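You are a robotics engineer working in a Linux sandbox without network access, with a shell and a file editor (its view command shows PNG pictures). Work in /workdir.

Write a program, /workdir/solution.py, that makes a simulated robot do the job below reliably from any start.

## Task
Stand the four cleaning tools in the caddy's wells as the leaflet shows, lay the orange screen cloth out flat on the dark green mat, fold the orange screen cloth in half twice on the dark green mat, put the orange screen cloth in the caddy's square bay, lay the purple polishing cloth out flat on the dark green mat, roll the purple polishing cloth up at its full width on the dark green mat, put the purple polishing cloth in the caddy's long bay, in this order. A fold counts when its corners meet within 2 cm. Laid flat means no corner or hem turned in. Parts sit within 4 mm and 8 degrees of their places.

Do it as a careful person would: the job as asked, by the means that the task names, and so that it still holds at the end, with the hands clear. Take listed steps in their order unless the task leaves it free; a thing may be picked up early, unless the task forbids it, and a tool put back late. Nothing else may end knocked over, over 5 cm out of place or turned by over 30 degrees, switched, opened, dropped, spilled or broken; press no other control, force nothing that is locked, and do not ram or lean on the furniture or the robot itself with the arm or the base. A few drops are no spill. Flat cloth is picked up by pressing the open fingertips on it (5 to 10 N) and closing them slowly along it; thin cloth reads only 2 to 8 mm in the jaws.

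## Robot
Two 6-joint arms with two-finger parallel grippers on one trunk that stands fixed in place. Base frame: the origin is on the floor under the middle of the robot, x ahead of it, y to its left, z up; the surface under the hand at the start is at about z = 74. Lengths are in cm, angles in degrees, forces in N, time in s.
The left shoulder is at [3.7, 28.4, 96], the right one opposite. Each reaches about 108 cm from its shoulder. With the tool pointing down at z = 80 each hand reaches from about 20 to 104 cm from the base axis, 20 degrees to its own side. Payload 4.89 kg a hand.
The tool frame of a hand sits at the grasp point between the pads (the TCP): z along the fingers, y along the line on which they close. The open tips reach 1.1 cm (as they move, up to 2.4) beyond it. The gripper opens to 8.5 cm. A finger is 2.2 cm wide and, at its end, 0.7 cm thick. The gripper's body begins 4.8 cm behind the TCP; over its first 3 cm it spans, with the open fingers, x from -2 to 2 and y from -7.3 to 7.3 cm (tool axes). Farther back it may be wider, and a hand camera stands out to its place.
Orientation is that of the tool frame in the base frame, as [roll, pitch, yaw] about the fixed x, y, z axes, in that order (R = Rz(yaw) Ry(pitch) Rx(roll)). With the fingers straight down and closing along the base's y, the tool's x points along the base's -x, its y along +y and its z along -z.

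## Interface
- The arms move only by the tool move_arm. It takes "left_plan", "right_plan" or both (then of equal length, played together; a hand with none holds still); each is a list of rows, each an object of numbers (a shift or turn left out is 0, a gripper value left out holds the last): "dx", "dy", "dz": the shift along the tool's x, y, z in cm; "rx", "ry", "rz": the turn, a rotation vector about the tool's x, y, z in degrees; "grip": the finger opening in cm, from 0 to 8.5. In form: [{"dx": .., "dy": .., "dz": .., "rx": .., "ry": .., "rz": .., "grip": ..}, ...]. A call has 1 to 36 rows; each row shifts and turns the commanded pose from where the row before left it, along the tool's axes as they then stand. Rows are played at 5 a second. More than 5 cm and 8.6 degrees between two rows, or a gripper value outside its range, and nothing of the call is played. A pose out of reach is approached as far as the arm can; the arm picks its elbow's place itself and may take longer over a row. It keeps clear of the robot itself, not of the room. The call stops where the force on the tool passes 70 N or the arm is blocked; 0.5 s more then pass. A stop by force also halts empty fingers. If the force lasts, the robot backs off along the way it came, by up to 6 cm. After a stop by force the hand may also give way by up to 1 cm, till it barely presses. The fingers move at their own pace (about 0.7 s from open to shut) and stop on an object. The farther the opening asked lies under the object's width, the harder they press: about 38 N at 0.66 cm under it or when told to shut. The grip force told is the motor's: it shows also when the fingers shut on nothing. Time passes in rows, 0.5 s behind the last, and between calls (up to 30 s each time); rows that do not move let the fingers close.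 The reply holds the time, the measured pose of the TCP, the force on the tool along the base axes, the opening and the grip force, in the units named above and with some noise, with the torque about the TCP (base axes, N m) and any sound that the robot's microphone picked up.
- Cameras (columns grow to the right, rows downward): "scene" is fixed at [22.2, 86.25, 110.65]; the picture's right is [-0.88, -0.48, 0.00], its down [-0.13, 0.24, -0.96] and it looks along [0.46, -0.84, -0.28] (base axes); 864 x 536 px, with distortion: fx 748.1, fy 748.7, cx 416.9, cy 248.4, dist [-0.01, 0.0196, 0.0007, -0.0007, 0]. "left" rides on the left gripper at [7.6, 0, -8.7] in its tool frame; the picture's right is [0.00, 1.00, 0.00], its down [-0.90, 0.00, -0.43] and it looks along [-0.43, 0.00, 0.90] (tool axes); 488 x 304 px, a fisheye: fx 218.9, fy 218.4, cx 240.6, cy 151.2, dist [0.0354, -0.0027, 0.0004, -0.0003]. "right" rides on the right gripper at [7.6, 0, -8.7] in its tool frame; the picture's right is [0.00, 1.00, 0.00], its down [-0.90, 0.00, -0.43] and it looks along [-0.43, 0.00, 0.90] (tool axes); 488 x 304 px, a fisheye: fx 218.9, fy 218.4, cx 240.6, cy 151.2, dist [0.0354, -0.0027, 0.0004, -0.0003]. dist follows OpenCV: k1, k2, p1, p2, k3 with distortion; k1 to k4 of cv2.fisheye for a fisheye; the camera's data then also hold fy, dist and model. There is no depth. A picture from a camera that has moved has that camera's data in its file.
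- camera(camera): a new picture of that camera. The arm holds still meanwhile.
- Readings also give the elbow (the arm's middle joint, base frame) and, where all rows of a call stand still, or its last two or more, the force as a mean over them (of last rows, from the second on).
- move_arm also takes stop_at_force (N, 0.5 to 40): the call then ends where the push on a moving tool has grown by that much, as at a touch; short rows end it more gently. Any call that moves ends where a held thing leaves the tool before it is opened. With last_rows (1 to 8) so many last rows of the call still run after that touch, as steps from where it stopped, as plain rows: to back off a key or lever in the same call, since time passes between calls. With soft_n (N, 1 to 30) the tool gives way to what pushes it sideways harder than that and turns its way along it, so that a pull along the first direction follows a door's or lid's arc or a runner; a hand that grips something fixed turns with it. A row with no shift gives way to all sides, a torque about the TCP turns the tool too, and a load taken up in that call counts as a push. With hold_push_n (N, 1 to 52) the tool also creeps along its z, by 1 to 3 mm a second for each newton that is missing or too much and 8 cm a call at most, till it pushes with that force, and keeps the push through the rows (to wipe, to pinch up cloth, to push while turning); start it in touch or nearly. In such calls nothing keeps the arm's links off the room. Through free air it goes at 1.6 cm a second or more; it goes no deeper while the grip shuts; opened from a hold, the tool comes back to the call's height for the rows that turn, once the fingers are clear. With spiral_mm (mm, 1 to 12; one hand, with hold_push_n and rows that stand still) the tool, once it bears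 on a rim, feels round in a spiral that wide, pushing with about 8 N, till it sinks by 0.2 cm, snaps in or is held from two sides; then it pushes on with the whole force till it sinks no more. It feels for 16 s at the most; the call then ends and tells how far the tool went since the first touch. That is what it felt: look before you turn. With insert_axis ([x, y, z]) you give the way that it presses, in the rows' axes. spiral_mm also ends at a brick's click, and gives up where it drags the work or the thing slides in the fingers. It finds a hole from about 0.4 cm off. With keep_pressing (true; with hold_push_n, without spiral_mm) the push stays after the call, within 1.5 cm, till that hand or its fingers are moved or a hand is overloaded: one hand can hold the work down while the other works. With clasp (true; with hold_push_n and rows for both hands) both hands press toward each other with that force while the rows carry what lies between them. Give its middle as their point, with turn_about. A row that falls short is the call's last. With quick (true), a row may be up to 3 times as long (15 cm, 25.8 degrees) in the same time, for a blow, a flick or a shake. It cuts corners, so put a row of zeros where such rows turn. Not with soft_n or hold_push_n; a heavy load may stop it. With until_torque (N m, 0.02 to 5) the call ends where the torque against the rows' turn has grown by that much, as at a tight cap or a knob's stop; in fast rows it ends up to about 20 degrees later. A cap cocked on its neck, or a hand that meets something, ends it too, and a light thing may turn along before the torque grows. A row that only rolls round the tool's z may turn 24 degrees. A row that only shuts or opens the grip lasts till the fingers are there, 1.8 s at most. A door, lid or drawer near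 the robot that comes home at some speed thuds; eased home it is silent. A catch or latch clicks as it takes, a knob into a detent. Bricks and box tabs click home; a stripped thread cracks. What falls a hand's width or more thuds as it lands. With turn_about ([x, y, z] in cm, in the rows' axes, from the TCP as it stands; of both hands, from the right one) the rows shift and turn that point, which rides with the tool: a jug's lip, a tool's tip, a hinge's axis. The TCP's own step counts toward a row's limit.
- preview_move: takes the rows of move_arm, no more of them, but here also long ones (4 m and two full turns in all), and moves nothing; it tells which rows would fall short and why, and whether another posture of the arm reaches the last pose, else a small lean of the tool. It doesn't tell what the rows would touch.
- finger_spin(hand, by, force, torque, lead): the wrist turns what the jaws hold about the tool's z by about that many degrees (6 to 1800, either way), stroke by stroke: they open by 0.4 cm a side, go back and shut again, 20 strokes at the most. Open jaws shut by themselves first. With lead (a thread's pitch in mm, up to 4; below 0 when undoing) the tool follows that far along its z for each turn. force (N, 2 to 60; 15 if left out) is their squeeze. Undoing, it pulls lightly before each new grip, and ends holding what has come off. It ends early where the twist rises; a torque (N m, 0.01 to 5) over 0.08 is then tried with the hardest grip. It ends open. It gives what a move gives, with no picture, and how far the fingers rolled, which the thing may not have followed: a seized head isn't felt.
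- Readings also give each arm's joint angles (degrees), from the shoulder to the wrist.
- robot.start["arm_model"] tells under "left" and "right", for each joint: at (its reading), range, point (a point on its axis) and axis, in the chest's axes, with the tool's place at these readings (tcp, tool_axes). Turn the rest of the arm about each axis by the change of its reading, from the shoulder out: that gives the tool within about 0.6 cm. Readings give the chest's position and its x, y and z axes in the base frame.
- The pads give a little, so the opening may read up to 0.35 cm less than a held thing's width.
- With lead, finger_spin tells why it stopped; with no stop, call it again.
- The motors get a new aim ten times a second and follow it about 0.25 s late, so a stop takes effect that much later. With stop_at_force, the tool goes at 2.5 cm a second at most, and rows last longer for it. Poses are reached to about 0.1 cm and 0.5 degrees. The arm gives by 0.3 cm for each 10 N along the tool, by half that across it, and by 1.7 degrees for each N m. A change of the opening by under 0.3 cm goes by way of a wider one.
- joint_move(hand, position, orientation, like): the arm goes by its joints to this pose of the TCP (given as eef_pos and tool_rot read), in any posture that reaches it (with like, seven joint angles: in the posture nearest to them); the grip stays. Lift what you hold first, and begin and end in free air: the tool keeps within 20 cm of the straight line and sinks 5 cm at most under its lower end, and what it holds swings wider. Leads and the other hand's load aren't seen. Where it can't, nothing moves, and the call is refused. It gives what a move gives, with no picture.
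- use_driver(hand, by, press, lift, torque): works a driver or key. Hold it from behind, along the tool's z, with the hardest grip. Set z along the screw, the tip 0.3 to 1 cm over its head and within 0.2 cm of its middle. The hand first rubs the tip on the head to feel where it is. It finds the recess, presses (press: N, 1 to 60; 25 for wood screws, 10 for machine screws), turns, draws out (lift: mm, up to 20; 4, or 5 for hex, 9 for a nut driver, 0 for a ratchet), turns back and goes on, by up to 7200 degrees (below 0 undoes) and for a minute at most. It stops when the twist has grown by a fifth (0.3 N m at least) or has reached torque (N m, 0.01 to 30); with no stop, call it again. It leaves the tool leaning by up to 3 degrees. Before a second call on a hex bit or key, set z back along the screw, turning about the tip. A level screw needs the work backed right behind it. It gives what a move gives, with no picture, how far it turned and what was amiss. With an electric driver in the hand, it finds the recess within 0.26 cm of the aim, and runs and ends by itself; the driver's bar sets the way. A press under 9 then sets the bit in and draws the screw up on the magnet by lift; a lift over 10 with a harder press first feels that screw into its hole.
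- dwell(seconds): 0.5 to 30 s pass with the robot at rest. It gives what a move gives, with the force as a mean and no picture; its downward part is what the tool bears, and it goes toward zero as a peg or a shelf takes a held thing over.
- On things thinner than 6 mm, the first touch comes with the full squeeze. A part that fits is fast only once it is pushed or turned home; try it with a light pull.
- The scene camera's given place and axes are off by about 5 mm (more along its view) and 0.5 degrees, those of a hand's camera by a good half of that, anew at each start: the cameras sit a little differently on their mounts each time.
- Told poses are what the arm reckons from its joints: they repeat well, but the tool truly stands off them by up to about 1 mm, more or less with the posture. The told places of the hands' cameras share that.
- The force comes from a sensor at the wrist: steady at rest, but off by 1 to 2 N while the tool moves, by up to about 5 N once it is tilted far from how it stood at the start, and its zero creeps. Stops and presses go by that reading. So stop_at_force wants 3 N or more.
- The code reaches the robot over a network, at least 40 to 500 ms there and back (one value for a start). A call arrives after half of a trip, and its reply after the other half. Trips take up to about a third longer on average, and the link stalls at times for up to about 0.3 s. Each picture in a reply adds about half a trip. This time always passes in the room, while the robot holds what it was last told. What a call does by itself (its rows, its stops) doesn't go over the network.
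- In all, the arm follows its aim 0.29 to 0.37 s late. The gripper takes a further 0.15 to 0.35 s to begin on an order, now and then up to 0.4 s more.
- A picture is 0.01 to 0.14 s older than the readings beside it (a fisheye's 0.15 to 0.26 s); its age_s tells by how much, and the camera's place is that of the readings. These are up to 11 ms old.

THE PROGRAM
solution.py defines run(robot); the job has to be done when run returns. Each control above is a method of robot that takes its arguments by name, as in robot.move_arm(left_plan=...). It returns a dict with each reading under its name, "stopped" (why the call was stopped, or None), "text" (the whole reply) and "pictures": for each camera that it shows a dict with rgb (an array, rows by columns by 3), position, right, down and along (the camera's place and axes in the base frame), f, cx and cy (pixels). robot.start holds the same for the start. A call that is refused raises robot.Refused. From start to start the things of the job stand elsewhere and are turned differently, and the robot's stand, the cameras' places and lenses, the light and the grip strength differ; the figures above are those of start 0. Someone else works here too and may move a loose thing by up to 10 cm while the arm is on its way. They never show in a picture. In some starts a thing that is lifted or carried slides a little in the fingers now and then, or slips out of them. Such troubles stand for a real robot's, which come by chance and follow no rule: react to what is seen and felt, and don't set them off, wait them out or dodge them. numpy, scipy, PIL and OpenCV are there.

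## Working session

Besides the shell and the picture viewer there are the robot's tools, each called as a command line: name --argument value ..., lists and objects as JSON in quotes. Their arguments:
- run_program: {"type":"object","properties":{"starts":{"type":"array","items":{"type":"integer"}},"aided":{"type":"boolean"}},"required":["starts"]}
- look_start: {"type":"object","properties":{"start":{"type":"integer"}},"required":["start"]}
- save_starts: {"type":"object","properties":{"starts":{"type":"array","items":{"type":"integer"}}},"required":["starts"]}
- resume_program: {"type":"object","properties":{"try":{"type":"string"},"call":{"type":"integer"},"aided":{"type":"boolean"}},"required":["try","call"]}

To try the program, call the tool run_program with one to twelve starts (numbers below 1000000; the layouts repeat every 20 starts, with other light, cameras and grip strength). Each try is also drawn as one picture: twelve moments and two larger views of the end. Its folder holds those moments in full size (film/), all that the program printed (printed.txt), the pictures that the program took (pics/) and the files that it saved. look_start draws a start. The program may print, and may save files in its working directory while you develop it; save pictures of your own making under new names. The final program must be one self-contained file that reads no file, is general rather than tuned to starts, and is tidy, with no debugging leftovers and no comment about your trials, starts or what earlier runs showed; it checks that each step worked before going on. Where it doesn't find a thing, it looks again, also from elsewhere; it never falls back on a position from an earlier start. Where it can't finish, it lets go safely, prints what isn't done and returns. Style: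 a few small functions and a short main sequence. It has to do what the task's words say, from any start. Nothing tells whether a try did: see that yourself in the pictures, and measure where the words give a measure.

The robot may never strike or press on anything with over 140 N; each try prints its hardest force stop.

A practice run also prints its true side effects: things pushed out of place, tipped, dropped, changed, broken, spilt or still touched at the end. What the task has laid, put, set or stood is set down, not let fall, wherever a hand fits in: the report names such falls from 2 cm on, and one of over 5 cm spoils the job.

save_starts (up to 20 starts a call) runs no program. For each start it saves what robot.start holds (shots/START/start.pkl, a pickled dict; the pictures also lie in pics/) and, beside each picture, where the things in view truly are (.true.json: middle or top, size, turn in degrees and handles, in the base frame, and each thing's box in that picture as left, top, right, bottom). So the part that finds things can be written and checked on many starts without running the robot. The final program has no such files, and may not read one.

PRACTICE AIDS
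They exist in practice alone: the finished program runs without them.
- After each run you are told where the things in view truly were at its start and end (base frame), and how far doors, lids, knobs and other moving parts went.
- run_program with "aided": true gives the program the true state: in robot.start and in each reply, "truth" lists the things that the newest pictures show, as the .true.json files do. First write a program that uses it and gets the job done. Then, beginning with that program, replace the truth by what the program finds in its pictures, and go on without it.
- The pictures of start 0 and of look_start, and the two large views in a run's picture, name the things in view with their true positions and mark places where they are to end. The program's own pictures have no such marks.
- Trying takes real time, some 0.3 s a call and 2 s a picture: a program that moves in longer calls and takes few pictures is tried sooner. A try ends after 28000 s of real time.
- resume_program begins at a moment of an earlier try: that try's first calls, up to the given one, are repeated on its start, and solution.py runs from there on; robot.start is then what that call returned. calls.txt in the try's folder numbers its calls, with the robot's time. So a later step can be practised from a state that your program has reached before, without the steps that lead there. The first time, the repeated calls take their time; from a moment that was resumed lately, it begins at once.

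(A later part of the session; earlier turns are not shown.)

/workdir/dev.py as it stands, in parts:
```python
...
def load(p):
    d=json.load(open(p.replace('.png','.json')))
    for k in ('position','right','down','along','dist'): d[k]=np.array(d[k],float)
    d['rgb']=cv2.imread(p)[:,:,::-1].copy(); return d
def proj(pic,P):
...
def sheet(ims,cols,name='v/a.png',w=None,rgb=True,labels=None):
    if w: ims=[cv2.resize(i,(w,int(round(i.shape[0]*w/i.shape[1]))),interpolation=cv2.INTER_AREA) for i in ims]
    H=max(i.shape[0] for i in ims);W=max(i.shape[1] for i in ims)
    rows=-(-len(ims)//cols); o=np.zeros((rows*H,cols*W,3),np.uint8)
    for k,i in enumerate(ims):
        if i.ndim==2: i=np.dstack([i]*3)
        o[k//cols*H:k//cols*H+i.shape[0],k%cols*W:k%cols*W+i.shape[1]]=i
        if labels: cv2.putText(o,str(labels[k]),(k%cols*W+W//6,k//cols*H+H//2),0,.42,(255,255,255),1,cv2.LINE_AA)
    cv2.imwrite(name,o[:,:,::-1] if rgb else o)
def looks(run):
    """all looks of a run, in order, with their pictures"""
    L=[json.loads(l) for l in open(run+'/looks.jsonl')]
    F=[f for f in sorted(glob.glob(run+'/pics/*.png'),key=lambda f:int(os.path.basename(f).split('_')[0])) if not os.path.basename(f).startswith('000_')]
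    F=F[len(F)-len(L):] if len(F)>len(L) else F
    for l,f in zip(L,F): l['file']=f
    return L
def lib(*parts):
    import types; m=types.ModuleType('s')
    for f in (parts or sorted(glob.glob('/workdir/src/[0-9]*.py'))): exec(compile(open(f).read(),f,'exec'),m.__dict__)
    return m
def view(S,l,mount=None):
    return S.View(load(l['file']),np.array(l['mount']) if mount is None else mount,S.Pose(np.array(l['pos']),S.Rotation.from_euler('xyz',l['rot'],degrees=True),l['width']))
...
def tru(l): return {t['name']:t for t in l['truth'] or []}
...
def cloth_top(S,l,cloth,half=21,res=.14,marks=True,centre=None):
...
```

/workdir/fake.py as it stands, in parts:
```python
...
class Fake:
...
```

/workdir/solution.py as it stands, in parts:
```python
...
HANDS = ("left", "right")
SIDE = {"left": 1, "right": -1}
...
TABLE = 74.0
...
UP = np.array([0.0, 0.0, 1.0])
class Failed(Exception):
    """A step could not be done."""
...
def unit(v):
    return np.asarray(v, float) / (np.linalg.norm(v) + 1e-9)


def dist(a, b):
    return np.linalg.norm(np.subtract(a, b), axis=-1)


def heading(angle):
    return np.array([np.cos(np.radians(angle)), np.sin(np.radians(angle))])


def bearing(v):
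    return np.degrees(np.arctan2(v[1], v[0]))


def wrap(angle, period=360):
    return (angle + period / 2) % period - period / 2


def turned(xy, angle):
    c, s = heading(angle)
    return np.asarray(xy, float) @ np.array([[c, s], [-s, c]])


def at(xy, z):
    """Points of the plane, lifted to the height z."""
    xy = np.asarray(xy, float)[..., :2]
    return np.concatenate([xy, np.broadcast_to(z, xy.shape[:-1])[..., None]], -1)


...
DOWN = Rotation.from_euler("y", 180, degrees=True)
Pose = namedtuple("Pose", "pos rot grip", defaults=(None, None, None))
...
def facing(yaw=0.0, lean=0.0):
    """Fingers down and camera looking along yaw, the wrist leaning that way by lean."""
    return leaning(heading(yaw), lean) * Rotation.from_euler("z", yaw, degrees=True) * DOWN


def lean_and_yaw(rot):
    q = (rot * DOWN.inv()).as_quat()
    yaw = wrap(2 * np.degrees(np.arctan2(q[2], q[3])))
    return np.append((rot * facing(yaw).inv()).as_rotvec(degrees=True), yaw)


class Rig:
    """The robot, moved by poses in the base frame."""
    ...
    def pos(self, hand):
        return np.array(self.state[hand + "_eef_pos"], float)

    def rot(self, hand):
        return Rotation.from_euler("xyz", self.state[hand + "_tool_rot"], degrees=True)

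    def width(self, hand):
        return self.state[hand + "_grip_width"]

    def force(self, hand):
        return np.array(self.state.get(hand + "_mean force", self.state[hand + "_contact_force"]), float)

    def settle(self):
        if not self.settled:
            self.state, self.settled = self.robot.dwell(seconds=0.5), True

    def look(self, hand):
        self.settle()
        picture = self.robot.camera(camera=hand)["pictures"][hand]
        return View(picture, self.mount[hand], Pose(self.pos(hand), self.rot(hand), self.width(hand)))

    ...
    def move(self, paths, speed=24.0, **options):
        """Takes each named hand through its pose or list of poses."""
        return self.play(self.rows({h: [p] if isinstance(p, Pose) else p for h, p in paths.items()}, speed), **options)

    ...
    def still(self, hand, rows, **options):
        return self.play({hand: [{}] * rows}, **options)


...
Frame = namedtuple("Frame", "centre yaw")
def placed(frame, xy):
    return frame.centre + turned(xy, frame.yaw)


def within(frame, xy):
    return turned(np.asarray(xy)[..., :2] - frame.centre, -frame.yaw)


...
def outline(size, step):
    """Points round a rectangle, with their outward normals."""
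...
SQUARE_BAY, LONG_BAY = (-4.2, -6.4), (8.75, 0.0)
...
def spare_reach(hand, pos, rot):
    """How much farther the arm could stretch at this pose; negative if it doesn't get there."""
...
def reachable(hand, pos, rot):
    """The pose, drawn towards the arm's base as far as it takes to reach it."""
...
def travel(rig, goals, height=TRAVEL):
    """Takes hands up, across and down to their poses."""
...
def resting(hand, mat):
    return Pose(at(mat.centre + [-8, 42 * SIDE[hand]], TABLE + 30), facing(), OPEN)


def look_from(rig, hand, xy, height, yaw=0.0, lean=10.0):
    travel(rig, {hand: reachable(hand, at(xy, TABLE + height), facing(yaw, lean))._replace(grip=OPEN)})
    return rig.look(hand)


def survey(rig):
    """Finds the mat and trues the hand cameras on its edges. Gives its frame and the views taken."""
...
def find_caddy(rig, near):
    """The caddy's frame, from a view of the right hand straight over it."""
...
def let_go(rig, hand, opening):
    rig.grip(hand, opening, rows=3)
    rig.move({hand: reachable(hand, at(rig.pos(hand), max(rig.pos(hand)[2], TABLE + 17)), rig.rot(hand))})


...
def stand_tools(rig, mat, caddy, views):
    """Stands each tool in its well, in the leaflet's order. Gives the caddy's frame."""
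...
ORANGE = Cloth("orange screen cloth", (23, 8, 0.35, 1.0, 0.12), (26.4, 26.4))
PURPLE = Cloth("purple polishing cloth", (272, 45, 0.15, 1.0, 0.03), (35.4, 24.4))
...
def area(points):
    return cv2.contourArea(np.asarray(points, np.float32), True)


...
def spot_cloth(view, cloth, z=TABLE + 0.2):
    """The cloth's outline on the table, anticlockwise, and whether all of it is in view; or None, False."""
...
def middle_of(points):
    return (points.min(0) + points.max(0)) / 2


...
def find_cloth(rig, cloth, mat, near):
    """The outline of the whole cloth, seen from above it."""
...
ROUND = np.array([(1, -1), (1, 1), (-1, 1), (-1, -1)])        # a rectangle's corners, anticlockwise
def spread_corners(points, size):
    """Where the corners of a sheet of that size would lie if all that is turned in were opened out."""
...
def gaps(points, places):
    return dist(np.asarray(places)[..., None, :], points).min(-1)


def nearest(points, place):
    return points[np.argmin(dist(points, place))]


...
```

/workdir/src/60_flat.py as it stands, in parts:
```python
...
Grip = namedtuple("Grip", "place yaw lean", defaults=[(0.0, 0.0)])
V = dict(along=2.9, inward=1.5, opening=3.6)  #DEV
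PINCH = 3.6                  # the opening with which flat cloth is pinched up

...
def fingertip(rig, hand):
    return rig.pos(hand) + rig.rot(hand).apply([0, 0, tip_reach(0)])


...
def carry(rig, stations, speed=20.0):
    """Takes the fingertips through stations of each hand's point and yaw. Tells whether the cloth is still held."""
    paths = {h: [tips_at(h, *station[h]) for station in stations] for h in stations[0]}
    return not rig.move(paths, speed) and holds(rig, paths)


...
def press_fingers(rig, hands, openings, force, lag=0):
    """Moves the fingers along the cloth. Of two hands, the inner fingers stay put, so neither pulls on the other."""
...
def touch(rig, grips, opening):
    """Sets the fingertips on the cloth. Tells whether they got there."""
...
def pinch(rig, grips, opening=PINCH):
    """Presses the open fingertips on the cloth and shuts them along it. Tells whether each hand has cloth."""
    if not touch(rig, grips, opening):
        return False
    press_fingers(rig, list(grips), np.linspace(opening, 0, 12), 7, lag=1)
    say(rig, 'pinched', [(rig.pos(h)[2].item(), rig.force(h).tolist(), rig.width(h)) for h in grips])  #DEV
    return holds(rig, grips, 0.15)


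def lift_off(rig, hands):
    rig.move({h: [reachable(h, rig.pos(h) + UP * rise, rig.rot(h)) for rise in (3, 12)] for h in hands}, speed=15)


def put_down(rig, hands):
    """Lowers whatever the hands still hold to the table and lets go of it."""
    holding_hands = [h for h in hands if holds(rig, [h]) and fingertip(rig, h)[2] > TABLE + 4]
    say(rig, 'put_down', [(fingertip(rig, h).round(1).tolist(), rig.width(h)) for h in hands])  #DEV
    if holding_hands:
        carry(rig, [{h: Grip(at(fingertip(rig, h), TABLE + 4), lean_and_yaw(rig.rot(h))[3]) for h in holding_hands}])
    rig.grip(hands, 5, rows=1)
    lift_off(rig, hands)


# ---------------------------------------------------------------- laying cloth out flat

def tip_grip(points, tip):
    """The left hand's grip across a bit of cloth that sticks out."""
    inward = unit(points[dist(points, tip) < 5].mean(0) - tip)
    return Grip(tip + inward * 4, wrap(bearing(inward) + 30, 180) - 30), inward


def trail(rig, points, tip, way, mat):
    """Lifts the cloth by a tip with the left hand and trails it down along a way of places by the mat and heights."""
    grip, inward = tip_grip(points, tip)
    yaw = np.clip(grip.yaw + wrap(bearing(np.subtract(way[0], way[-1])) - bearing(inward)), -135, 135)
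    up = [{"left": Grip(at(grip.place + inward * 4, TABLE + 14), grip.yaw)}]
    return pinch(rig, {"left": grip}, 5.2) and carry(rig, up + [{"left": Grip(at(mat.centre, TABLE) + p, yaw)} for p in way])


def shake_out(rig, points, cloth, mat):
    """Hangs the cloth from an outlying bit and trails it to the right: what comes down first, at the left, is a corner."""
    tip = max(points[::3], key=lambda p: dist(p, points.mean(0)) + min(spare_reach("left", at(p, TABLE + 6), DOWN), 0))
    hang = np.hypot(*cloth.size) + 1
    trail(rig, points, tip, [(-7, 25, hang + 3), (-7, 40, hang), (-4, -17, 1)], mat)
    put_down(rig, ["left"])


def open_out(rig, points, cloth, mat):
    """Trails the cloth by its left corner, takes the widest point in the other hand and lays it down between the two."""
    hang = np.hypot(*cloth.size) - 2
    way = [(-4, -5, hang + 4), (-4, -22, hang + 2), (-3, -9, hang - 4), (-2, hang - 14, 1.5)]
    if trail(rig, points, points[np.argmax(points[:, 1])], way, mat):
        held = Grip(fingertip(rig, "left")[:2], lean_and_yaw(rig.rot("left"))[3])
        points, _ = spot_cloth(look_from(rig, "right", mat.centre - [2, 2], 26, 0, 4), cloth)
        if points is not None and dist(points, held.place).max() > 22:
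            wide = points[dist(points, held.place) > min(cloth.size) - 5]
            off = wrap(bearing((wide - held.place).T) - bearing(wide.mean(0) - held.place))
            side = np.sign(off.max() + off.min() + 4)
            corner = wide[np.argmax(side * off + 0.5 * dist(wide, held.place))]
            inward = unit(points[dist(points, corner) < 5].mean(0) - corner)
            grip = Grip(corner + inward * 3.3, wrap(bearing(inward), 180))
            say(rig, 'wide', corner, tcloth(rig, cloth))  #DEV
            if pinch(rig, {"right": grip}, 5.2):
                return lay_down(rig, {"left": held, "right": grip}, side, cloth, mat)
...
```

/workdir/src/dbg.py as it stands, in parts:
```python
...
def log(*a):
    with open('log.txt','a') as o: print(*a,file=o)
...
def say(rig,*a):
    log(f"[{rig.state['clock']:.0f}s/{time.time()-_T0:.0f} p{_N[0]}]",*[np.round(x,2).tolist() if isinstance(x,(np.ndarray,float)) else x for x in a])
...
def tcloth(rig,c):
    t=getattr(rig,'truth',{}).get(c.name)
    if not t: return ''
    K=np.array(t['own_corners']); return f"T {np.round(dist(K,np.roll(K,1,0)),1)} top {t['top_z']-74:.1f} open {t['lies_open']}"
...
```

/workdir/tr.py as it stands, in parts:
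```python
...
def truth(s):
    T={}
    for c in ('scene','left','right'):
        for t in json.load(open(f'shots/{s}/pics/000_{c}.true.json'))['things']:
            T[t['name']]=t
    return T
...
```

```bash
cd /workdir && cp src/60_flat.py v/60_old.py && python3 - <<'E'
s=open('src/60_flat.py').read()
head=s[:s.index('# ---------------------------------------------------------------- laying cloth out flat')]
head=head.replace("V = dict(along=2.9, inward=1.5, opening=3.6)  #DEV\nPINCH = 3.6 ","PINCH = 4.3 ")
head=head.replace('''    say(rig, 'put_down', [(fingertip(rig, h).round(1).tolist(), rig.width(h)) for h in hands])  #DEV\n''','')
head=head.replace('''say(rig, 'pinched', [(rig.pos(h)[2].item(), rig.force(h).tolist(), rig.width(h)) for h in grips])''','''say(rig, 'pinched', [rig.width(h) for h in grips])''')
body='''# ---------------------------------------------------------------- laying cloth out flat

def take_tip(rig, hand, points, tip):
    """Pinches a bit of cloth that sticks out. Gives the grip and the way into the cloth there, or None."""
    inward = unit(points[dist(points, tip) < 5].mean(0) - tip + 0.5 * unit(points.mean(0) - tip))
    for depth, opening in ((3.0, PINCH), (4.0, 5.4), (3.5, 7)):
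        grip = Grip(tip + inward * depth, wrap(bearing(inward) + 20 * SIDE[hand], 180) - 20 * SIDE[hand])
        if pinch(rig, {hand: grip}, opening):
            return grip, inward
        put_down(rig, [hand])
    return None, None


def trail(rig, points, tip, cloth, mat):
    """Hangs the cloth by a tip from the left hand and trails it across the mat. Tells whether it is still held."""
    grip, inward = take_tip(rig, "left", points, tip)
    if not grip:
        return False
    hang, yaw = np.hypot(*cloth.size), np.clip(grip.yaw + wrap(-90 - bearing(inward)), -135, 135)
    way = [(-5, 0, hang + 2), (-5, -17, hang), (-4, -6, hang - 6), (-3, hang - 13, 1.5)]
    return carry(rig, [{"left": Grip(at(grip.place + inward * 4, TABLE + 14), grip.yaw)}]
                 + [{"left": Grip(at(mat.centre, TABLE) + p, yaw)} for p in way])


def left_grip(rig):
    return Grip(fingertip(rig, "left")[:2], lean_and_yaw(rig.rot("left"))[3])


def held_outline(rig, cloth, mat, shift):
    """The outline of the cloth that the left hand holds, as the right hand sees it."""
    return spot_cloth(look_from(rig, "right", mat.centre + shift, 26, 0, 4), cloth)[0]


def open_out(rig, points, cloth, mat):
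    """What hangs lowest is a corner: finds two opposite ones, lays the cloth down by them, then by two neighbours."""
    tip = max(points[::3], key=lambda p: dist(p, points.mean(0)) + min(spare_reach("left", at(p, TABLE + 6), DOWN), 0))
    for tries_left in (2, 1, 0):
        points = held_outline(rig, cloth, mat, (-3, 0)) if trail(rig, points, tip, cloth, mat) else None
        if points is None:
            return
        held = left_grip(rig)
        tip = points[np.argmax(dist(points, held.place))]
        say(rig, 'tail', float(dist(tip, held.place)), tcloth(rig, cloth))  #DEV
        if dist(tip, held.place) > np.hypot(*cloth.size) - (7.5 if tries_left else 12):
            break
        put_down(rig, ["left"])
        travel(rig, {"right": resting("right", mat)})
    else:
        return
    if cloth.size[0] - cloth.size[1] < 5:           # a square is held off its diagonal, or two corners would coincide
        tip = max(points[dist(points, tip) < 7], key=lambda p: abs(wrap(bearing(p - held.place) - bearing(tip - held.place))))
    grip, _ = take_tip(rig, "right", points, tip)
    if not (grip and lay_down(rig, {"left": held, "right": grip}, 1, cloth, mat)):
        return
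    spread(rig, ["right"])
    held, points = left_grip(rig), held_outline(rig, cloth, mat, (-4, -6))
    if points is None:
        return
    tip = points[np.argmax(points @ heading(155))]
    say(rig, 'next', float(dist(tip, held.place)), tcloth(rig, cloth))  #DEV
    grip, _ = take_tip(rig, "right", points, tip) if dist(tip, held.place) > 17 else (None, None)
    if grip and lay_down(rig, {"left": held, "right": grip}, -1, cloth, mat):
        spread(rig, HANDS)


def pair_of_grips(places):
    """Grips for both hands, closing along the line between two places; close hands lean apart."""
    left, right = places if unit(places[1] - places[0])[1] < -0.3 else places[::-1]
    apart = unit(left - right) * np.clip(20 - dist(left, right), 0, 8) * 3
    return {"left": Grip(left, wrap(bearing(left - right) - 90), apart), "right": Grip(right, wrap(bearing(left - right) - 90), -apart)}


def edge_grips(ends, along=3.0, inward=1.2):
    """Both hands' grips near the ends of an edge, which is given anticlockwise."""
    way = unit(ends[1] - ends[0])
    return pair_of_grips(ends + np.outer([along, -along], way) + turned(way, 90) * inward)


def abreast(grips, middle, height, span, pitch, turn=1.0):
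    """A station with both grips turned, wholly or in part, to lie side by side; close hands lean apart."""
    yaw = wrap(bearing(grips["left"].place - grips["right"].place) - 90)
    ahead, apart = heading(yaw * (1 - turn)), np.clip(15 - span, 0, 8) * 4
    return {h: Grip(at(middle + turned(ahead, 90) * SIDE[h] * span / 2, TABLE + height), np.clip(grip.yaw - yaw * turn, -160, 160),
                    ahead * pitch * min(height / 10, 1) + turned(ahead, 90) * SIDE[h] * apart)
            for h, grip in grips.items()}


def span_of(rig):
    return dist(*(fingertip(rig, hand) for hand in HANDS))


def lay_down(rig, grips, forward, cloth, mat):
    """Lifts the cloth in both hands, draws it taut and trails it onto the mat, away from the robot or towards it."""
    middle = np.mean([grip.place for grip in grips.values()], 0)
    span, top, aloft, pitch = span_of(rig), cloth.size[0] + 3, mat.centre - [6 * forward, 0], -50 * (forward > 0)
    if not carry(rig, [abreast(grips, middle + (aloft - middle) * s, 6 + (top - 6) * s ** 0.5, span, pitch, s)
                       for s in (0, 0.25, 0.5, 0.75, 1)]):
        return False
    rig.move({h: Pose(rig.pos(h) + [0, SIDE[h] * 6, 0]) for h in HANDS}, speed=0.9, stop_at_force=2)
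    say(rig, 'taut', span, span_of(rig), [(rig.force(h)[1].item(), rig.width(h)) for h in HANDS]); rig.look('scene')  #DEV
    span = span_of(rig) - 0.9
    length = cloth.size[0 if span < np.mean(cloth.size) - 7 else 1]
    hang, end = length - 1.5, length / 2 - 1.5
    way = [(-24, top), (max(end - hang - 8, -25), hang + 2), (end - hang + 2, hang - 4), (end - 6, 3.5), (end - 1.5, 0.8), (end, 0.25)]
    return carry(rig, [abreast(grips, mat.centre + [x * forward, 0], height, span, pitch) for x, height in way], speed=14)


def spread(rig, hands):
    """Lets go by opening the fingers along the cloth, which smooths out what they had gathered."""
    press_fingers(rig, hands, np.linspace(0, PINCH, 9), 4, lag=2)
    lift_off(rig, hands)


def sides_of(corners):
    return np.stack([corners, np.roll(corners, -1, 0)], 1)


def outward(side):
    return turned(unit(side[1] - side[0]), -90)


def hem_to_hold(points, corners, trailed):
    """The ends of the best stretch of the cloth's own edge, and its merit; the side that was trailed last is likeliest."""
    options = []
    for a, b in sides_of(corners):
        side = np.linspace(a, b, 60)
        shown = side[gaps(points, side) < 1.3]
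        if len(shown) > 30 and dist(shown[0], shown[-1]) > 20:
            ends = np.array([nearest(points, p) for p in shown[[0, -1]]])
            true_corners = np.sort(np.exp(-(gaps(points, [a, b]) / 2.5) ** 2))
            reach = min(spare_reach(h, at(g.place, TABLE + 3), facing(g.yaw)) for h, g in edge_grips(ends).items())
            merit = (true_corners @ (1, 1.5) + len(shown) / 60 + 0.25 * outward((a, b)) @ trailed
                     + 0.7 * (dist(a, b) < dist(corners[0], corners[2]) * 0.72) + min(reach, 0) / 20
                     - 0.3 * (unit(b - a)[1] < -0.3))
            options.append((merit, ends))
    return max(options, key=lambda option: option[0], default=(0, None))


def lay_by_hem(rig, ends, cloth, mat):
    """Takes the cloth by the ends of a hem and lays it down anew. Gives the way its loose end was trailed."""
    grips = edge_grips(ends)
    forward = np.sign((ends[1] - ends[0]) @ (grips["left"].place - grips["right"].place))
    if pinch(rig, grips) and lay_down(rig, grips, forward, cloth, mat):
        spread(rig, HANDS)
    return np.array([-forward, 0])


def worst_flaw(points, corners):
    """Where the outline falls most short of the flat cloth's, by how much, and the way out there."""
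    border = np.linspace(corners, np.roll(corners, -1, 0), 12, endpoint=False, axis=1).reshape(-1, 2)
    short = np.array([-cv2.pointPolygonTest(points.astype(np.float32), tuple(p), True) for p in border])
    k = np.argmax(short)
    return nearest(points, border[k]), short[k], unit(outward(border[[k - 1, k]]) + outward(border[[k, (k + 1) % 48]]))


def drag(rig, points, side, reach, mat):
    """Draws the cloth by a side, under two fingertips, till that side lies square at some distance from the mat's middle."""
    ends = np.array([nearest(points, p) for p in side])
    grips, way = edge_grips(ends, 3, 2.2), heading(90 * round(bearing(outward(side)) / 90))
    if touch(rig, grips, 1.5):
        goals = {h: mat.centre + way * reach + turned(g.place - side.mean(0), wrap(-bearing(outward(side)), 90)) * 1.05
                 for h, g in grips.items()}
        rig.move({h: Pose(rig.pos(h) + at(goals[h] - g.place, 0)) for h, g in grips.items()}, speed=5, hold_push_n=3)
    lift_off(rig, HANDS)


def drag_clear(rig, points, corners, out, mat):
    """Draws the cloth away from a flaw, as far as the mat allows, which unrolls what is turned under."""
    def merit(side):
        room = MAT_REACH - (side.mean(0) - mat.centre) @ outward(side)
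        return room * (0.35 - outward(side) @ out)

    drag(rig, points, max(sides_of(corners), key=merit), MAT_REACH, mat)


def smooth(rig, place, out):
    """Holds the cloth down with one hand and brushes a flaw outwards with the other."""
    grips = pair_of_grips([place - out * 5.5, place - out * 20])
    brush, holder = sorted(HANDS, key=lambda h: dist(grips[h].place, place))
    if touch(rig, grips, 0.6):
        rig.still(brush, 2, hold_push_n=2)
        rig.still(holder, 2, hold_push_n=8, keep_pressing=True)
        start = rig.pos(brush) + UP * 0.15
        rig.move({brush: [Pose(start), Pose(start + at(out * 10, 0))]}, speed=6)
    lift_off(rig, HANDS)


def lay_flat(rig, cloth, mat, near, rounds=30):
    """Lays the cloth out flat and square on the mat, lengthwise away from the robot. Gives its outline."""
    trailed, repairs, opened = np.zeros(2), 0, False
    for _ in range(rounds):
        points = find_cloth(rig, cloth, mat, near)
        near, corners = mat.centre, spread_corners(points, cloth.size)
        share = area(points) / np.prod(cloth.size)
        merit, ends = hem_to_hold(points, corners, trailed)
        place, short, out = worst_flaw(points, corners)
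        lengthwise = np.ptp(points[:, 0]) > cloth.size[0] - 5
        say(rig, cloth.name[:6], [round(float(short), 1)], float(share), float(merit), tcloth(rig, cloth))  #DEV
        if rig.state['clock'] > LIMIT[0]: return points  #DEV
        if short < 1.0 and share > 0.95 and lengthwise:
            if abs(within(mat, points)).max() < MAT_REACH + 0.7 and abs(wrap(bearing(corners[1] - corners[0]), 90)) < 10:
                return points
            side = min(sides_of(corners), key=lambda s: (corners.mean(0) - mat.centre) @ outward(s))
            say(rig, 'ACT', 'centre')  #DEV
            drag(rig, points, side, dist(side.mean(0), corners.mean(0)), mat)
        elif share > 0.86 and lengthwise and repairs < 4:
            repairs += 1
            say(rig, 'ACT', 'drag' if repairs % 2 else 'smooth')  #DEV
            drag_clear(rig, points, corners, out, mat) if repairs % 2 else smooth(rig, place, out)
        elif merit > 2 and share > (0.55 if opened else 0.68):
            say(rig, 'ACT', 'lay')  #DEV
            trailed, repairs, opened = lay_by_hem(rig, ends, cloth, mat), 0, False
        else:
            say(rig, 'ACT', 'open')  #DEV
            open_out(rig, points, cloth, mat)
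            trailed, repairs, opened = np.array([1, 0]), 2, True
        put_down(rig, [hand for hand in HANDS if rig.width(hand) < 3 and rig.asked[hand] == 0])
    raise Failed(f"the {cloth.name} would not lie flat")


'''
head=head.replace('''    if holding_hands:
        carry(rig, [{h: Grip(at(fingertip(rig, h), TABLE + 4), lean_and_yaw(rig.rot(h))[3]) for h in holding_hands}])
    rig.grip(hands, 5, rows=1)
    lift_off(rig, hands)
''','''    if holding_hands:
        carry(rig, [{h: Grip(at(np.maximum(fingertip(rig, h)[:2], [rig.table_edge + 16, -99]), TABLE + 4), lean_and_yaw(rig.rot(h))[3])
                     for h in holding_hands}])
    if hands:
        rig.grip(hands, 5, rows=1)
        lift_off(rig, hands)
''').replace("PINCH = 4.3 ","MAT_REACH = 18.3             # how far from the mat's middle cloth may be drawn\nPINCH = 4.3 ")
open('src/60_flat.py','w').write(head+body)
E
cat > src/70_fold.py <<'E'
# ---------------------------------------------------------------- folding and rolling

def box_of(points):
    """The corners, anticlockwise from the far right one, of the rectangle that an outline follows."""
    yaw = wrap(cv2.minAreaRect(points.astype(np.float32))[2], 90)
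    low, high = np.percentile(turned(points, -yaw), [4, 96], axis=0)
    return turned((low + high) / 2 + ROUND * (high - low) / 2, yaw)


def swing(rig, grips, shift, tilt, rest, peak=0.36):
    """Carries what the hands have pinched over the cloth, tipping the wrists that way. Tells whether it is still held."""
    starts, length = {h: fingertip(rig, h)[:2] for h in grips}, np.linalg.norm(shift)
    return carry(rig, [{h: Grip(at(starts[h] + shift * s, TABLE + rest + peak * length * max(np.sin(np.pi * s), 0) ** 0.7), g.yaw,
                                np.multiply(g.lean, 1 - s) + unit(shift) * tilt * s) for h, g in grips.items()}
                       for s in (0.05, 0.15, 0.3, 0.5, 0.7, 0.85, 0.95, 1)], speed=10)


E
cat > src/main_t.py <<'E'
LIMIT=[9999]
STATE={}
def snap(rig,c,tag=''):
    rig.settle(); rig.look('scene'); t=rig.truth.get(c.name); say(rig,'SNAP',tag,np.array(t['own_corners']),t['top_z'],[rig.width(h) for h in HANDS])
def resume(robot,k):
    rig=Rig(robot); m,mat,cad=STATE[k]; rig.mount={h:np.array(v) for h,v in m.items()}; mat=Frame(np.array(mat[0]),mat[1]); rig.table_edge=mat.centre[0]-21.5
    return rig,mat,Frame(np.array(cad[0]),cad[1])
def withdraw(rig,hands,opening):
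    rig.move({h:[Pose(rig.pos(h)+UP*opening*0.35,grip=opening),Pose(),Pose(),Pose(rig.pos(h)+UP*opening*0.5+rig.rot(h).apply([0,0,-3.5]))] for h in hands},speed=6)
    lift_off(rig,hands)
def fold_test(robot):
    rig,mat,caddy=resume(robot,8); c=ORANGE
    P=find_cloth(rig,c,mat,mat.centre); K=box_of(P); out=outward(K[:2]); depth=dist(K[0],K[3])
    grips={h:g._replace(lean=out*30) for h,g in edge_grips(K[:2]).items()}
    pinch(rig,grips); snap(rig,c,'pinch1')
    swing(rig,grips,-out*(depth-3.2),36,1.3); snap(rig,c,'down1')
    spread(rig,HANDS); snap(rig,c,'free1')
    P=find_cloth(rig,c,mat,mat.centre); K=box_of(P); side=K[1:3]; out=outward(side); depth=dist(K[0],K[1])
    grips={'left':Grip(side.mean(0)-out*1.4,wrap(bearing(out),180),out*30)}
    pinch(rig,grips); snap(rig,c,'pinch2')
    swing(rig,grips,-out*(depth-3.4),36,1.7); snap(rig,c,'down2')
    spread(rig,['left']); snap(rig,c,'free2')
    P=find_cloth(rig,c,mat,mat.centre)
    pinch(rig,{'left':Grip(middle_of(P),0)},7); carry(rig,[{'left':Grip(at(middle_of(P),88),0)}]); snap(rig,c,'lift')
    carry(rig,[{'left':Grip(at(mat.centre,75.2),0)}],10); press_fingers(rig,['left'],np.linspace(0,7,9),4); lift_off(rig,['left']); snap(rig,c,'set')
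    P=find_cloth(rig,c,mat,mat.centre)
def roll_test(robot):
    rig,mat,caddy=resume(robot,0); c=PURPLE
    P=find_cloth(rig,c,mat,mat.centre); K=box_of(P); out=outward(K[:2])
    grips={h:g._replace(lean=out*30) for h,g in edge_grips(K[:2],4).items()}
    pinch(rig,grips)
    swing(rig,grips,-out*5.5,36,1.3,0.4); snap(rig,c,'down1')
    spread(rig,HANDS); snap(rig,c,'free1')
    for k in range(4):
        P=find_cloth(rig,c,mat,mat.centre); K=box_of(P); out=outward(K[:2]); say(rig,'len',dist(K[0],K[3]))
        grips={h:Grip(K[:2].mean(0)+turned(out,90)*SIDE[h]*6.5-out*0.9,bearing(out)-90*SIDE[h],out*6) for h in HANDS}
        pinch(rig,grips,3.4); snap(rig,c,'pinch')
        swing(rig,grips,-out*6.5,45,2.0,0.35); snap(rig,c,'down')
        withdraw(rig,HANDS,2.5); snap(rig,c,'free')
    P=find_cloth(rig,c,mat,mat.centre)
def main(robot):
    t=robot.start['clock']
    if t>670: return roll_test(robot)
    if t>500: return fold_test(robot)
    rig=Rig(robot); LIMIT[0]=640
    mat,views=survey(rig); say(rig,mat); rig.table_edge=mat.centre[0]-21.5
    travel(rig, {"left": resting("left", mat)})
    caddy = find_caddy(rig, mat.centre + [3, -47])
    caddy=stand_tools(rig,mat,caddy,views); say(rig,'TOOLS done')
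    pickle.dump((rig.mount,tuple(mat),tuple(caddy)),open('state.pkl','wb'))
    if abs(caddy.yaw)>110:
        return lay_flat(rig,ORANGE,mat,mat.centre+[-7,33])
    c=find_cloth(rig,ORANGE,mat,mat.centre+[-7,33]).mean(0)
    pinch(rig,{'left':Grip(c,0)},7); carry(rig,[{'left':Grip(at(p,z),0)} for p,z in((c,95),(mat.centre,95),(mat.centre,78))]); put_down(rig,['left'])
    travel(rig,{'left':resting('left',mat)})
    pinch(rig,{'right':Grip(mat.centre,0)},7)
    travel(rig,{'right':reachable('right',at(placed(caddy,SQUARE_BAY),TABLE+8),facing())},TABLE+30); let_go(rig,'right',8.5)
    P=lay_flat(rig,PURPLE,mat,mat.centre+[16,32])
E
cat > st.py <<'E'
import pickle,sys,numpy as np
o=''
for a in sys.argv[1:]:
    m,mat,c=pickle.load(open(f'runs/{a}/state.pkl','rb'))
    o+=f"STATE[{a.split('start')[1]}]="+repr(({h:v.tolist() for h,v in m.items()},(mat[0].tolist(),float(mat[1])),(c[0].tolist(),float(c[1]))))+'\n'
open('src/state.py','w').write(o)
E
python3 st.py 013_start0 013_start8
cat > b.sh <<'E'
cd /workdir; cat src/[0-9]*.py src/dbg.py src/${1:-main_t}.py src/state.py > solution.py; python3 -c "import ast;ast.parse(open('/workdir/solution.py').read())"
E
sh b.sh
cat > t1.py <<'E'
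from dev import *
from fake import Fake
S=lib('solution.py'); S.log=lambda *a:print(*a[1:3],end=' | ') if a[1] in('ACT','tail','next') else 0
S.snap=lambda *a:0
L=looks('runs/013_start8'); mat=S.Frame(np.array([59.8,7]),0)
rig=S.Rig(Fake()); rig.table_edge=38; it=iter([35,37,39,39,41,42,43,46,47,48,48,48]+[48]*30)
S.Rig.look=lambda self,h: None if h=='scene' else view(S,L[next(it)])
S.lay_flat(rig,S.ORANGE,mat,mat.centre+[-7,30]); print(min(S.spare_reach(h,p,r) for h,p,r,g in rig.robot.trace))
f=Fake(); S.fold_test(f); print(min(S.spare_reach(h,p,r) for h,p,r,g in f.trace))
L=looks('runs/013_start0'); it=iter([52]*30)
f=Fake(); S.roll_test(f); print(min(S.spare_reach(h,p,r) for h,p,r,g in f.trace))
E
python3 t1.py
```

```text
ACT open | tail 48.21 | next 29.4 | ACT lay | ACT drag | ACT smooth | ACT drag | ACT smooth | ACT lay | 0.6670503774444825
0.38583588796491597
0.13885582381699635
```

resume_program --try "013_start8" --call 236 --aided true

```text
start 8: the program ran to its end; ended at 676 s after 48 calls; force stops 1, the hardest at 74 N; side effects: none; picture: runs/014_start8/film.png
truly, at the start (base frame, cm): cleaning caddy middle [62.7, -36.7, 75.7], turned -172.0 degrees; swab tube middle [76.2, -16.3, 78.2], turned -56.0 degrees; screen cleaner bottle middle [64.4, 6.5, 80.2], turned 0.0 degrees; keyboard brush middle [62.3, -14.1, 80.0], turned -79.0 degrees; air blower middle [47.6, -10.6, 80.3], turned -88.0 degrees; orange screen cloth middle [55.4, 34.0, 76.3], its own corners [[57.3, 34.7, 74.1], [61.0, 27.7, 74.1], [52.3, 24.3, 74.1], [53.4, 41.4, 74.1]], 22% lying open; dark green mat top [59.8, 7.0, 74.0], turned -90.0 degrees; caddy's square bay top [66.0, -29.8, 74.4], turned -172.0 degrees; purple polishing cloth middle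 [78.5, 41.3, 75.8], its own corners [[74.4, 37.8, 74.1], [80.7, 29.9, 74.3], [85.7, 36.6, 74.3], [78.2, 52.3, 74.1]], 31% lying open; caddy's long bay top [54.0, -37.9, 74.4], turned -172.0 degrees; leaflet middle [93.1, -23.1, 87.3], turned -81.0 degrees
truly, at the end (base frame, cm): cleaning caddy middle [62.7, -36.6, 75.7], turned -172.0 degrees; swab tube middle [69.6, -41.2, 78.6], turned -56.0 degrees; screen cleaner bottle middle [74.3, -47.5, 80.6], turned 0.0 degrees; keyboard brush middle [61.4, -42.2, 80.4], turned -79.0 degrees; air blower middle [66.3, -48.1, 80.7], turned -77.0 degrees; orange screen cloth middle [58.0, 9.3, 75.2], its own corners [[50.2, 12.0, 75.8], [53.5, 8.5, 74.1], [49.3, 9.6, 74.1], [50.0, 10.5, 74.1]], 24% lying open; dark green mat top [59.8, 7.0, 74.0], turned -90.0 degrees; caddy's square bay top [66.0, -29.7, 74.4], turned -172.0 degrees; purple polishing cloth middle [78.5, 41.3, 75.8], its own corners [[74.4, 37.8, 74.1], [80.7, 29.9, 74.3], [85.7, 36.6, 74.3], [78.2, 52.3, 74.1]], 31% lying open; caddy's long bay top [54.0, -37.7, 74.4], turned -172.0 degrees
```

resume_program --try "013_start0" --call 284 --aided true

```text
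start 0: the program ran to its end; ended at 850 s after 81 calls; force stops 0; side effects: none; picture: runs/015_start0/film.png
truly, at the start (base frame, cm): cleaning caddy middle [68.2, -45.0, 75.7], turned 48.0 degrees; swab tube middle [59.6, -15.4, 78.2], turned -163.0 degrees; screen cleaner bottle middle [75.0, 1.6, 80.2], turned -169.0 degrees; keyboard brush middle [66.7, -21.4, 80.0], turned -119.0 degrees; air blower middle [75.6, -7.4, 80.3], turned 142.0 degrees; orange screen cloth middle [55.5, 38.3, 75.9], its own corners [[58.2, 39.1, 74.1], [61.3, 30.7, 74.1], [55.3, 28.0, 77.8], [46.9, 48.0, 74.2]], 31% lying open; dark green mat top [64.8, 2.0, 74.0], turned -90.0 degrees; caddy's square bay top [70.1, -52.5, 74.4], turned 48.0 degrees; purple polishing cloth middle [86.5, 33.8, 75.8], its own corners [[82.1, 31.4, 74.1], [86.7, 22.9, 74.1], [93.9, 29.3, 74.3], [84.5, 34.3, 78.7]], 28% lying open
truly, at the end (base frame, cm): cleaning caddy middle [68.1, -45.1, 75.7], turned 47.0 degrees; swab tube middle [60.0, -46.1, 78.6], turned -163.0 degrees; screen cleaner bottle middle [52.2, -44.1, 80.6], turned -167.0 degrees; keyboard brush middle [65.5, -39.9, 80.4], turned -119.0 degrees; air blower middle [58.0, -38.5, 80.7], turned 132.0 degrees; orange screen cloth middle [71.8, -51.7, 77.1], its own corners [[71.1, -50.3, 74.5], [74.4, -55.6, 74.5], [73.9, -57.8, 75.3], [65.5, -53.9, 74.6]], 17% lying open; dark green mat top [64.8, 2.0, 74.0], turned -90.0 degrees; caddy's square bay top [70.0, -52.5, 74.4], turned 47.0 degrees; purple polishing cloth middle [64.8, 1.9, 74.3], its own corners [[47.1, 13.8, 74.1], [47.6, -10.7, 74.1], [82.5, -7.1, 74.1], [74.6, 8.5, 74.3]], 92% lying open; caddy's long bay top [74.1, -38.7, 74.4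], turned 47.0 degrees
```

```bash
cd /workdir; ls -ld --time-style=full-iso runs/01[45]*; for r in runs/01[45]*; do cut -c1-200 $r/log.txt; done
```

```text
drwxr-xr-x 4 agent agent 4096 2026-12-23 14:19:17.189749840 +0000 runs/014_start8
drwxr-xr-x 4 agent agent 4096 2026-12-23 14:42:12.285688086 +0000 runs/015_start0
[578s/874 p1] pinched [0.21, 0.4]
[580s/879 p2] SNAP pinch1 [[72.6, 21.4, 74.1], [72.7, 2.9, 74.0], [46.9, -1.1, 74.1], [46.9, 25.0, 74.1]] 75.8 [0.21, 0.4]
[587s/901 p3] SNAP down1 [[50.3, 20.3, 74.9], [50.0, 4.0, 75.1], [46.9, -0.8, 74.9], [46.9, 25.0, 74.1]] 77.2 [0.23, 0.27]
[600s/928 p4] SNAP free1 [[47.4, 24.9, 77.1], [48.1, 1.2, 76.7], [46.4, 1.2, 74.1], [47.0, 27.2, 74.1]] 77.1 [4.33, 4.28]
[624s/956 p5] pinched [0.4]
[626s/960 p6] SNAP pinch2 [[49.1, 24.8, 77.5], [48.0, 1.7, 76.6], [46.3, 1.7, 74.1], [49.2, 27.5, 74.1]] 77.5 [0.4, 8.53]
   STOP 627.4 stopped in row 3 (left hand): the held thing left the tool; the commanded pose is now the measured one
[629s/966 p7] SNAP down2 [[46.8, 25.5, 76.1], [48.0, 1.7, 76.6], [46.3, 1.7, 74.1], [48.4, 27.9, 74.1]] 76.6 [0.0, 8.53]
[637s/981 p8] SNAP free2 [[48.0, 26.7, 75.8], [48.0, 1.7, 76.6], [46.3, 1.7, 74.1], [48.3, 27.9, 74.1]] 76.6 [4.33, 8.53]
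[656s/1009 p9] pinched [0.61]
[659s/1020 p10] SNAP lift [[47.0, 17.5, 79.7], [49.7, 10.1, 77.9], [47.2, 11.2, 77.4], [47.8, 12.6, 77.9]] 90.3 [0.57, 8.53]
[672s/1050 p11] SNAP set [[50.2, 12.0, 75.8], [53.5, 8.5, 74.1], [49.3, 9.6, 74.1], [50.0, 10.5, 74.1]] 77.6 [7.03, 8.53]
[694s/1053 p1] pinched [0.0, 0.21]
[698s/1066 p2] SNAP down1 [[47.0, 13.7, 74.1], [47.5, -11.0, 74.1], [78.1, -5.4, 75.4], [82.6, 11.8, 74.1]] 76.8 [0.0, 0.21]
[706s/1084 p3] SNAP free1 [[47.0, 13.8, 74.1], [47.6, -10.8, 74.1], [80.0, -7.5, 74.1], [82.5, 13.1, 74.1]] 76.6 [4.3, 4.3]
[714s/1089 p4] len 34.97
[726s/1110 p4] pinched [0.17, 0.0]
[727s/1115 p5] SNAP pinch [[47.1, 13.8, 74.1], [47.5, -10.7, 74.1], [80.9, -7.5, 74.1], [81.4, 12.4, 76.3]] 76.6 [0.17, 0.0]
[731s/1129 p6] SNAP down [[47.1, 13.8, 74.1], [47.5, -10.7, 74.1], [81.0, -7.7, 74.1], [73.0, 12.4, 77.0]] 77.5 [0.17, 0.0]
[737s/1137 p7] SNAP free [[47.1, 13.8, 74.1], [47.5, -10.7, 74.1], [81.1, -7.9, 74.1], [73.8, 11.4, 74.4]] 76.7 [2.55, 2.48]
[748s/1147 p8] len 34.29
[759s/1167 p8] pinched [0.0, 0.17]
[760s/1172 p9] SNAP pinch [[47.1, 13.8, 74.1], [47.5, -10.7, 74.1], [81.4, -8.5, 74.6], [74.5, 8.4, 74.3]] 75.8 [0.0, 0.17]
[765s/1186 p10] SNAP down [[47.1, 13.8, 74.1], [47.6, -10.7, 74.1], [77.5, -7.6, 75.2], [73.9, 9.4, 74.3]] 77.5 [0.0, 0.1]
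[771s/1194 p11] SNAP free [[47.1, 13.8, 74.1], [47.6, -10.7, 74.1], [82.6, -7.0, 74.1], [74.6, 8.8, 74.3]] 76.9 [2.48, 2.52]
[782s/1202 p12] len 34.83
   STOP 792.5 stopped in row 14 (right hand): the held thing left the tool; the commanded pose is now the measured one
[792s/1219 p12] pinched [0.24, 0.24]
[794s/1223 p13] SNAP pinch [[47.1, 13.8, 74.1], [47.6, -10.7, 74.1], [82.0, -7.3, 74.1], [74.7, 8.3, 74.3]] 75.9 [0.24, 0.24]
[798s/1230 p14] SNAP down [[47.1, 13.8, 74.1], [47.6, -10.7, 74.1], [82.5, -7.2, 74.3], [74.6, 8.6, 74.3]] 75.9 [0.0, 0.0]
[804s/1235 p15] SNAP free [[47.1, 13.8, 74.1], [47.6, -10.7, 74.1], [82.5, -7.2, 74.3], [74.6, 8.6, 74.3]] 75.9 [2.48, 2.48]
[815s/1244 p16] len 34.79
[827s/1262 p16] pinched [0.0, 0.0]
[828s/1266 p17] SNAP pinch [[47.1, 13.8, 74.1], [47.6, -10.7, 74.1], [82.0, -7.0, 74.1], [74.7, 8.3, 74.3]] 75.9 [0.0, 0.0]
[833s/1275 p18] SNAP down [[47.1, 13.8, 74.1], [47.6, -10.7, 74.1], [82.5, -7.1, 74.1], [74.6, 8.5, 74.3]] 76.0 [0.0, 0.0]
[839s/1282 p19] SNAP free [[47.1, 13.8, 74.1], [47.6, -10.7, 74.1], [82.5, -7.1, 74.1], [74.6, 8.5, 74.3]] 76.0 [2.48, 2.48]
```

```bash
cd /workdir && cat > ex.py <<'E'
import sys,re
from dev import *
S=lib()
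# ex.py run O|P w cols [from to]: all looks, scene crops and top views
run=glob.glob('runs/'+sys.argv[1]+'*')[0]; c=S.ORANGE if sys.argv[2]=='O' else S.PURPLE; w=int(sys.argv[3]); n=int(sys.argv[4])
a=int(sys.argv[5]) if len(sys.argv)>5 else 0; b=int(sys.argv[6]) if len(sys.argv)>6 else 999
A={int(m[1])-1:m[2] for m in re.finditer(r'p(\d+)\] (?:ACT|SNAP) (\S+)',open(run+'/log.txt').read())}
ims=[];lab=[];H=int(os.environ.get('H',110))
for l in looks(run):
    if l.get('cloth')!=c.name or not a<=l['n']<=b: continue
    if l['hand']=='scene':
        if os.environ.get('NS'): continue
        p=load(l['file']); t=tru(l).get(c.name)
        if not t: continue
        u,v=proj(p,t['centre']).astype(int); u=min(max(u,H),864-H); v=min(max(v,H),536-H)
        im=cv2.resize(np.clip(p['rgb']*1.4,0,255).astype(np.uint8)[v-H:v+H,u-H:u+H],(600,600),interpolation=cv2.INTER_CUBIC)
    else:
        h=float(os.environ.get('HALF',17 if c is S.ORANGE else 22)); im=cloth_top(S,l,c,half=h,res=h/200,marks=False)
    ims.append(im); lab.append(f"{l['n']} {A.get(l['n'],'')}")
sheet(ims,n,w=w,labels=lab)
E
sed -i 's|k//cols\*H+H//2)|k//cols*H+H-6)|; s|(k%cols\*W+W//6,|(k%cols*W+4,|; s|,0,.42,(255,255,255),1|,0,.45,(255,0,0),1|' dev.py
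python3 ex.py 014 O 300 6; cp v/a.png v/b.png; H=130 python3 ex.py 015 P 300 6 0 11
```

```text
(no output)
```

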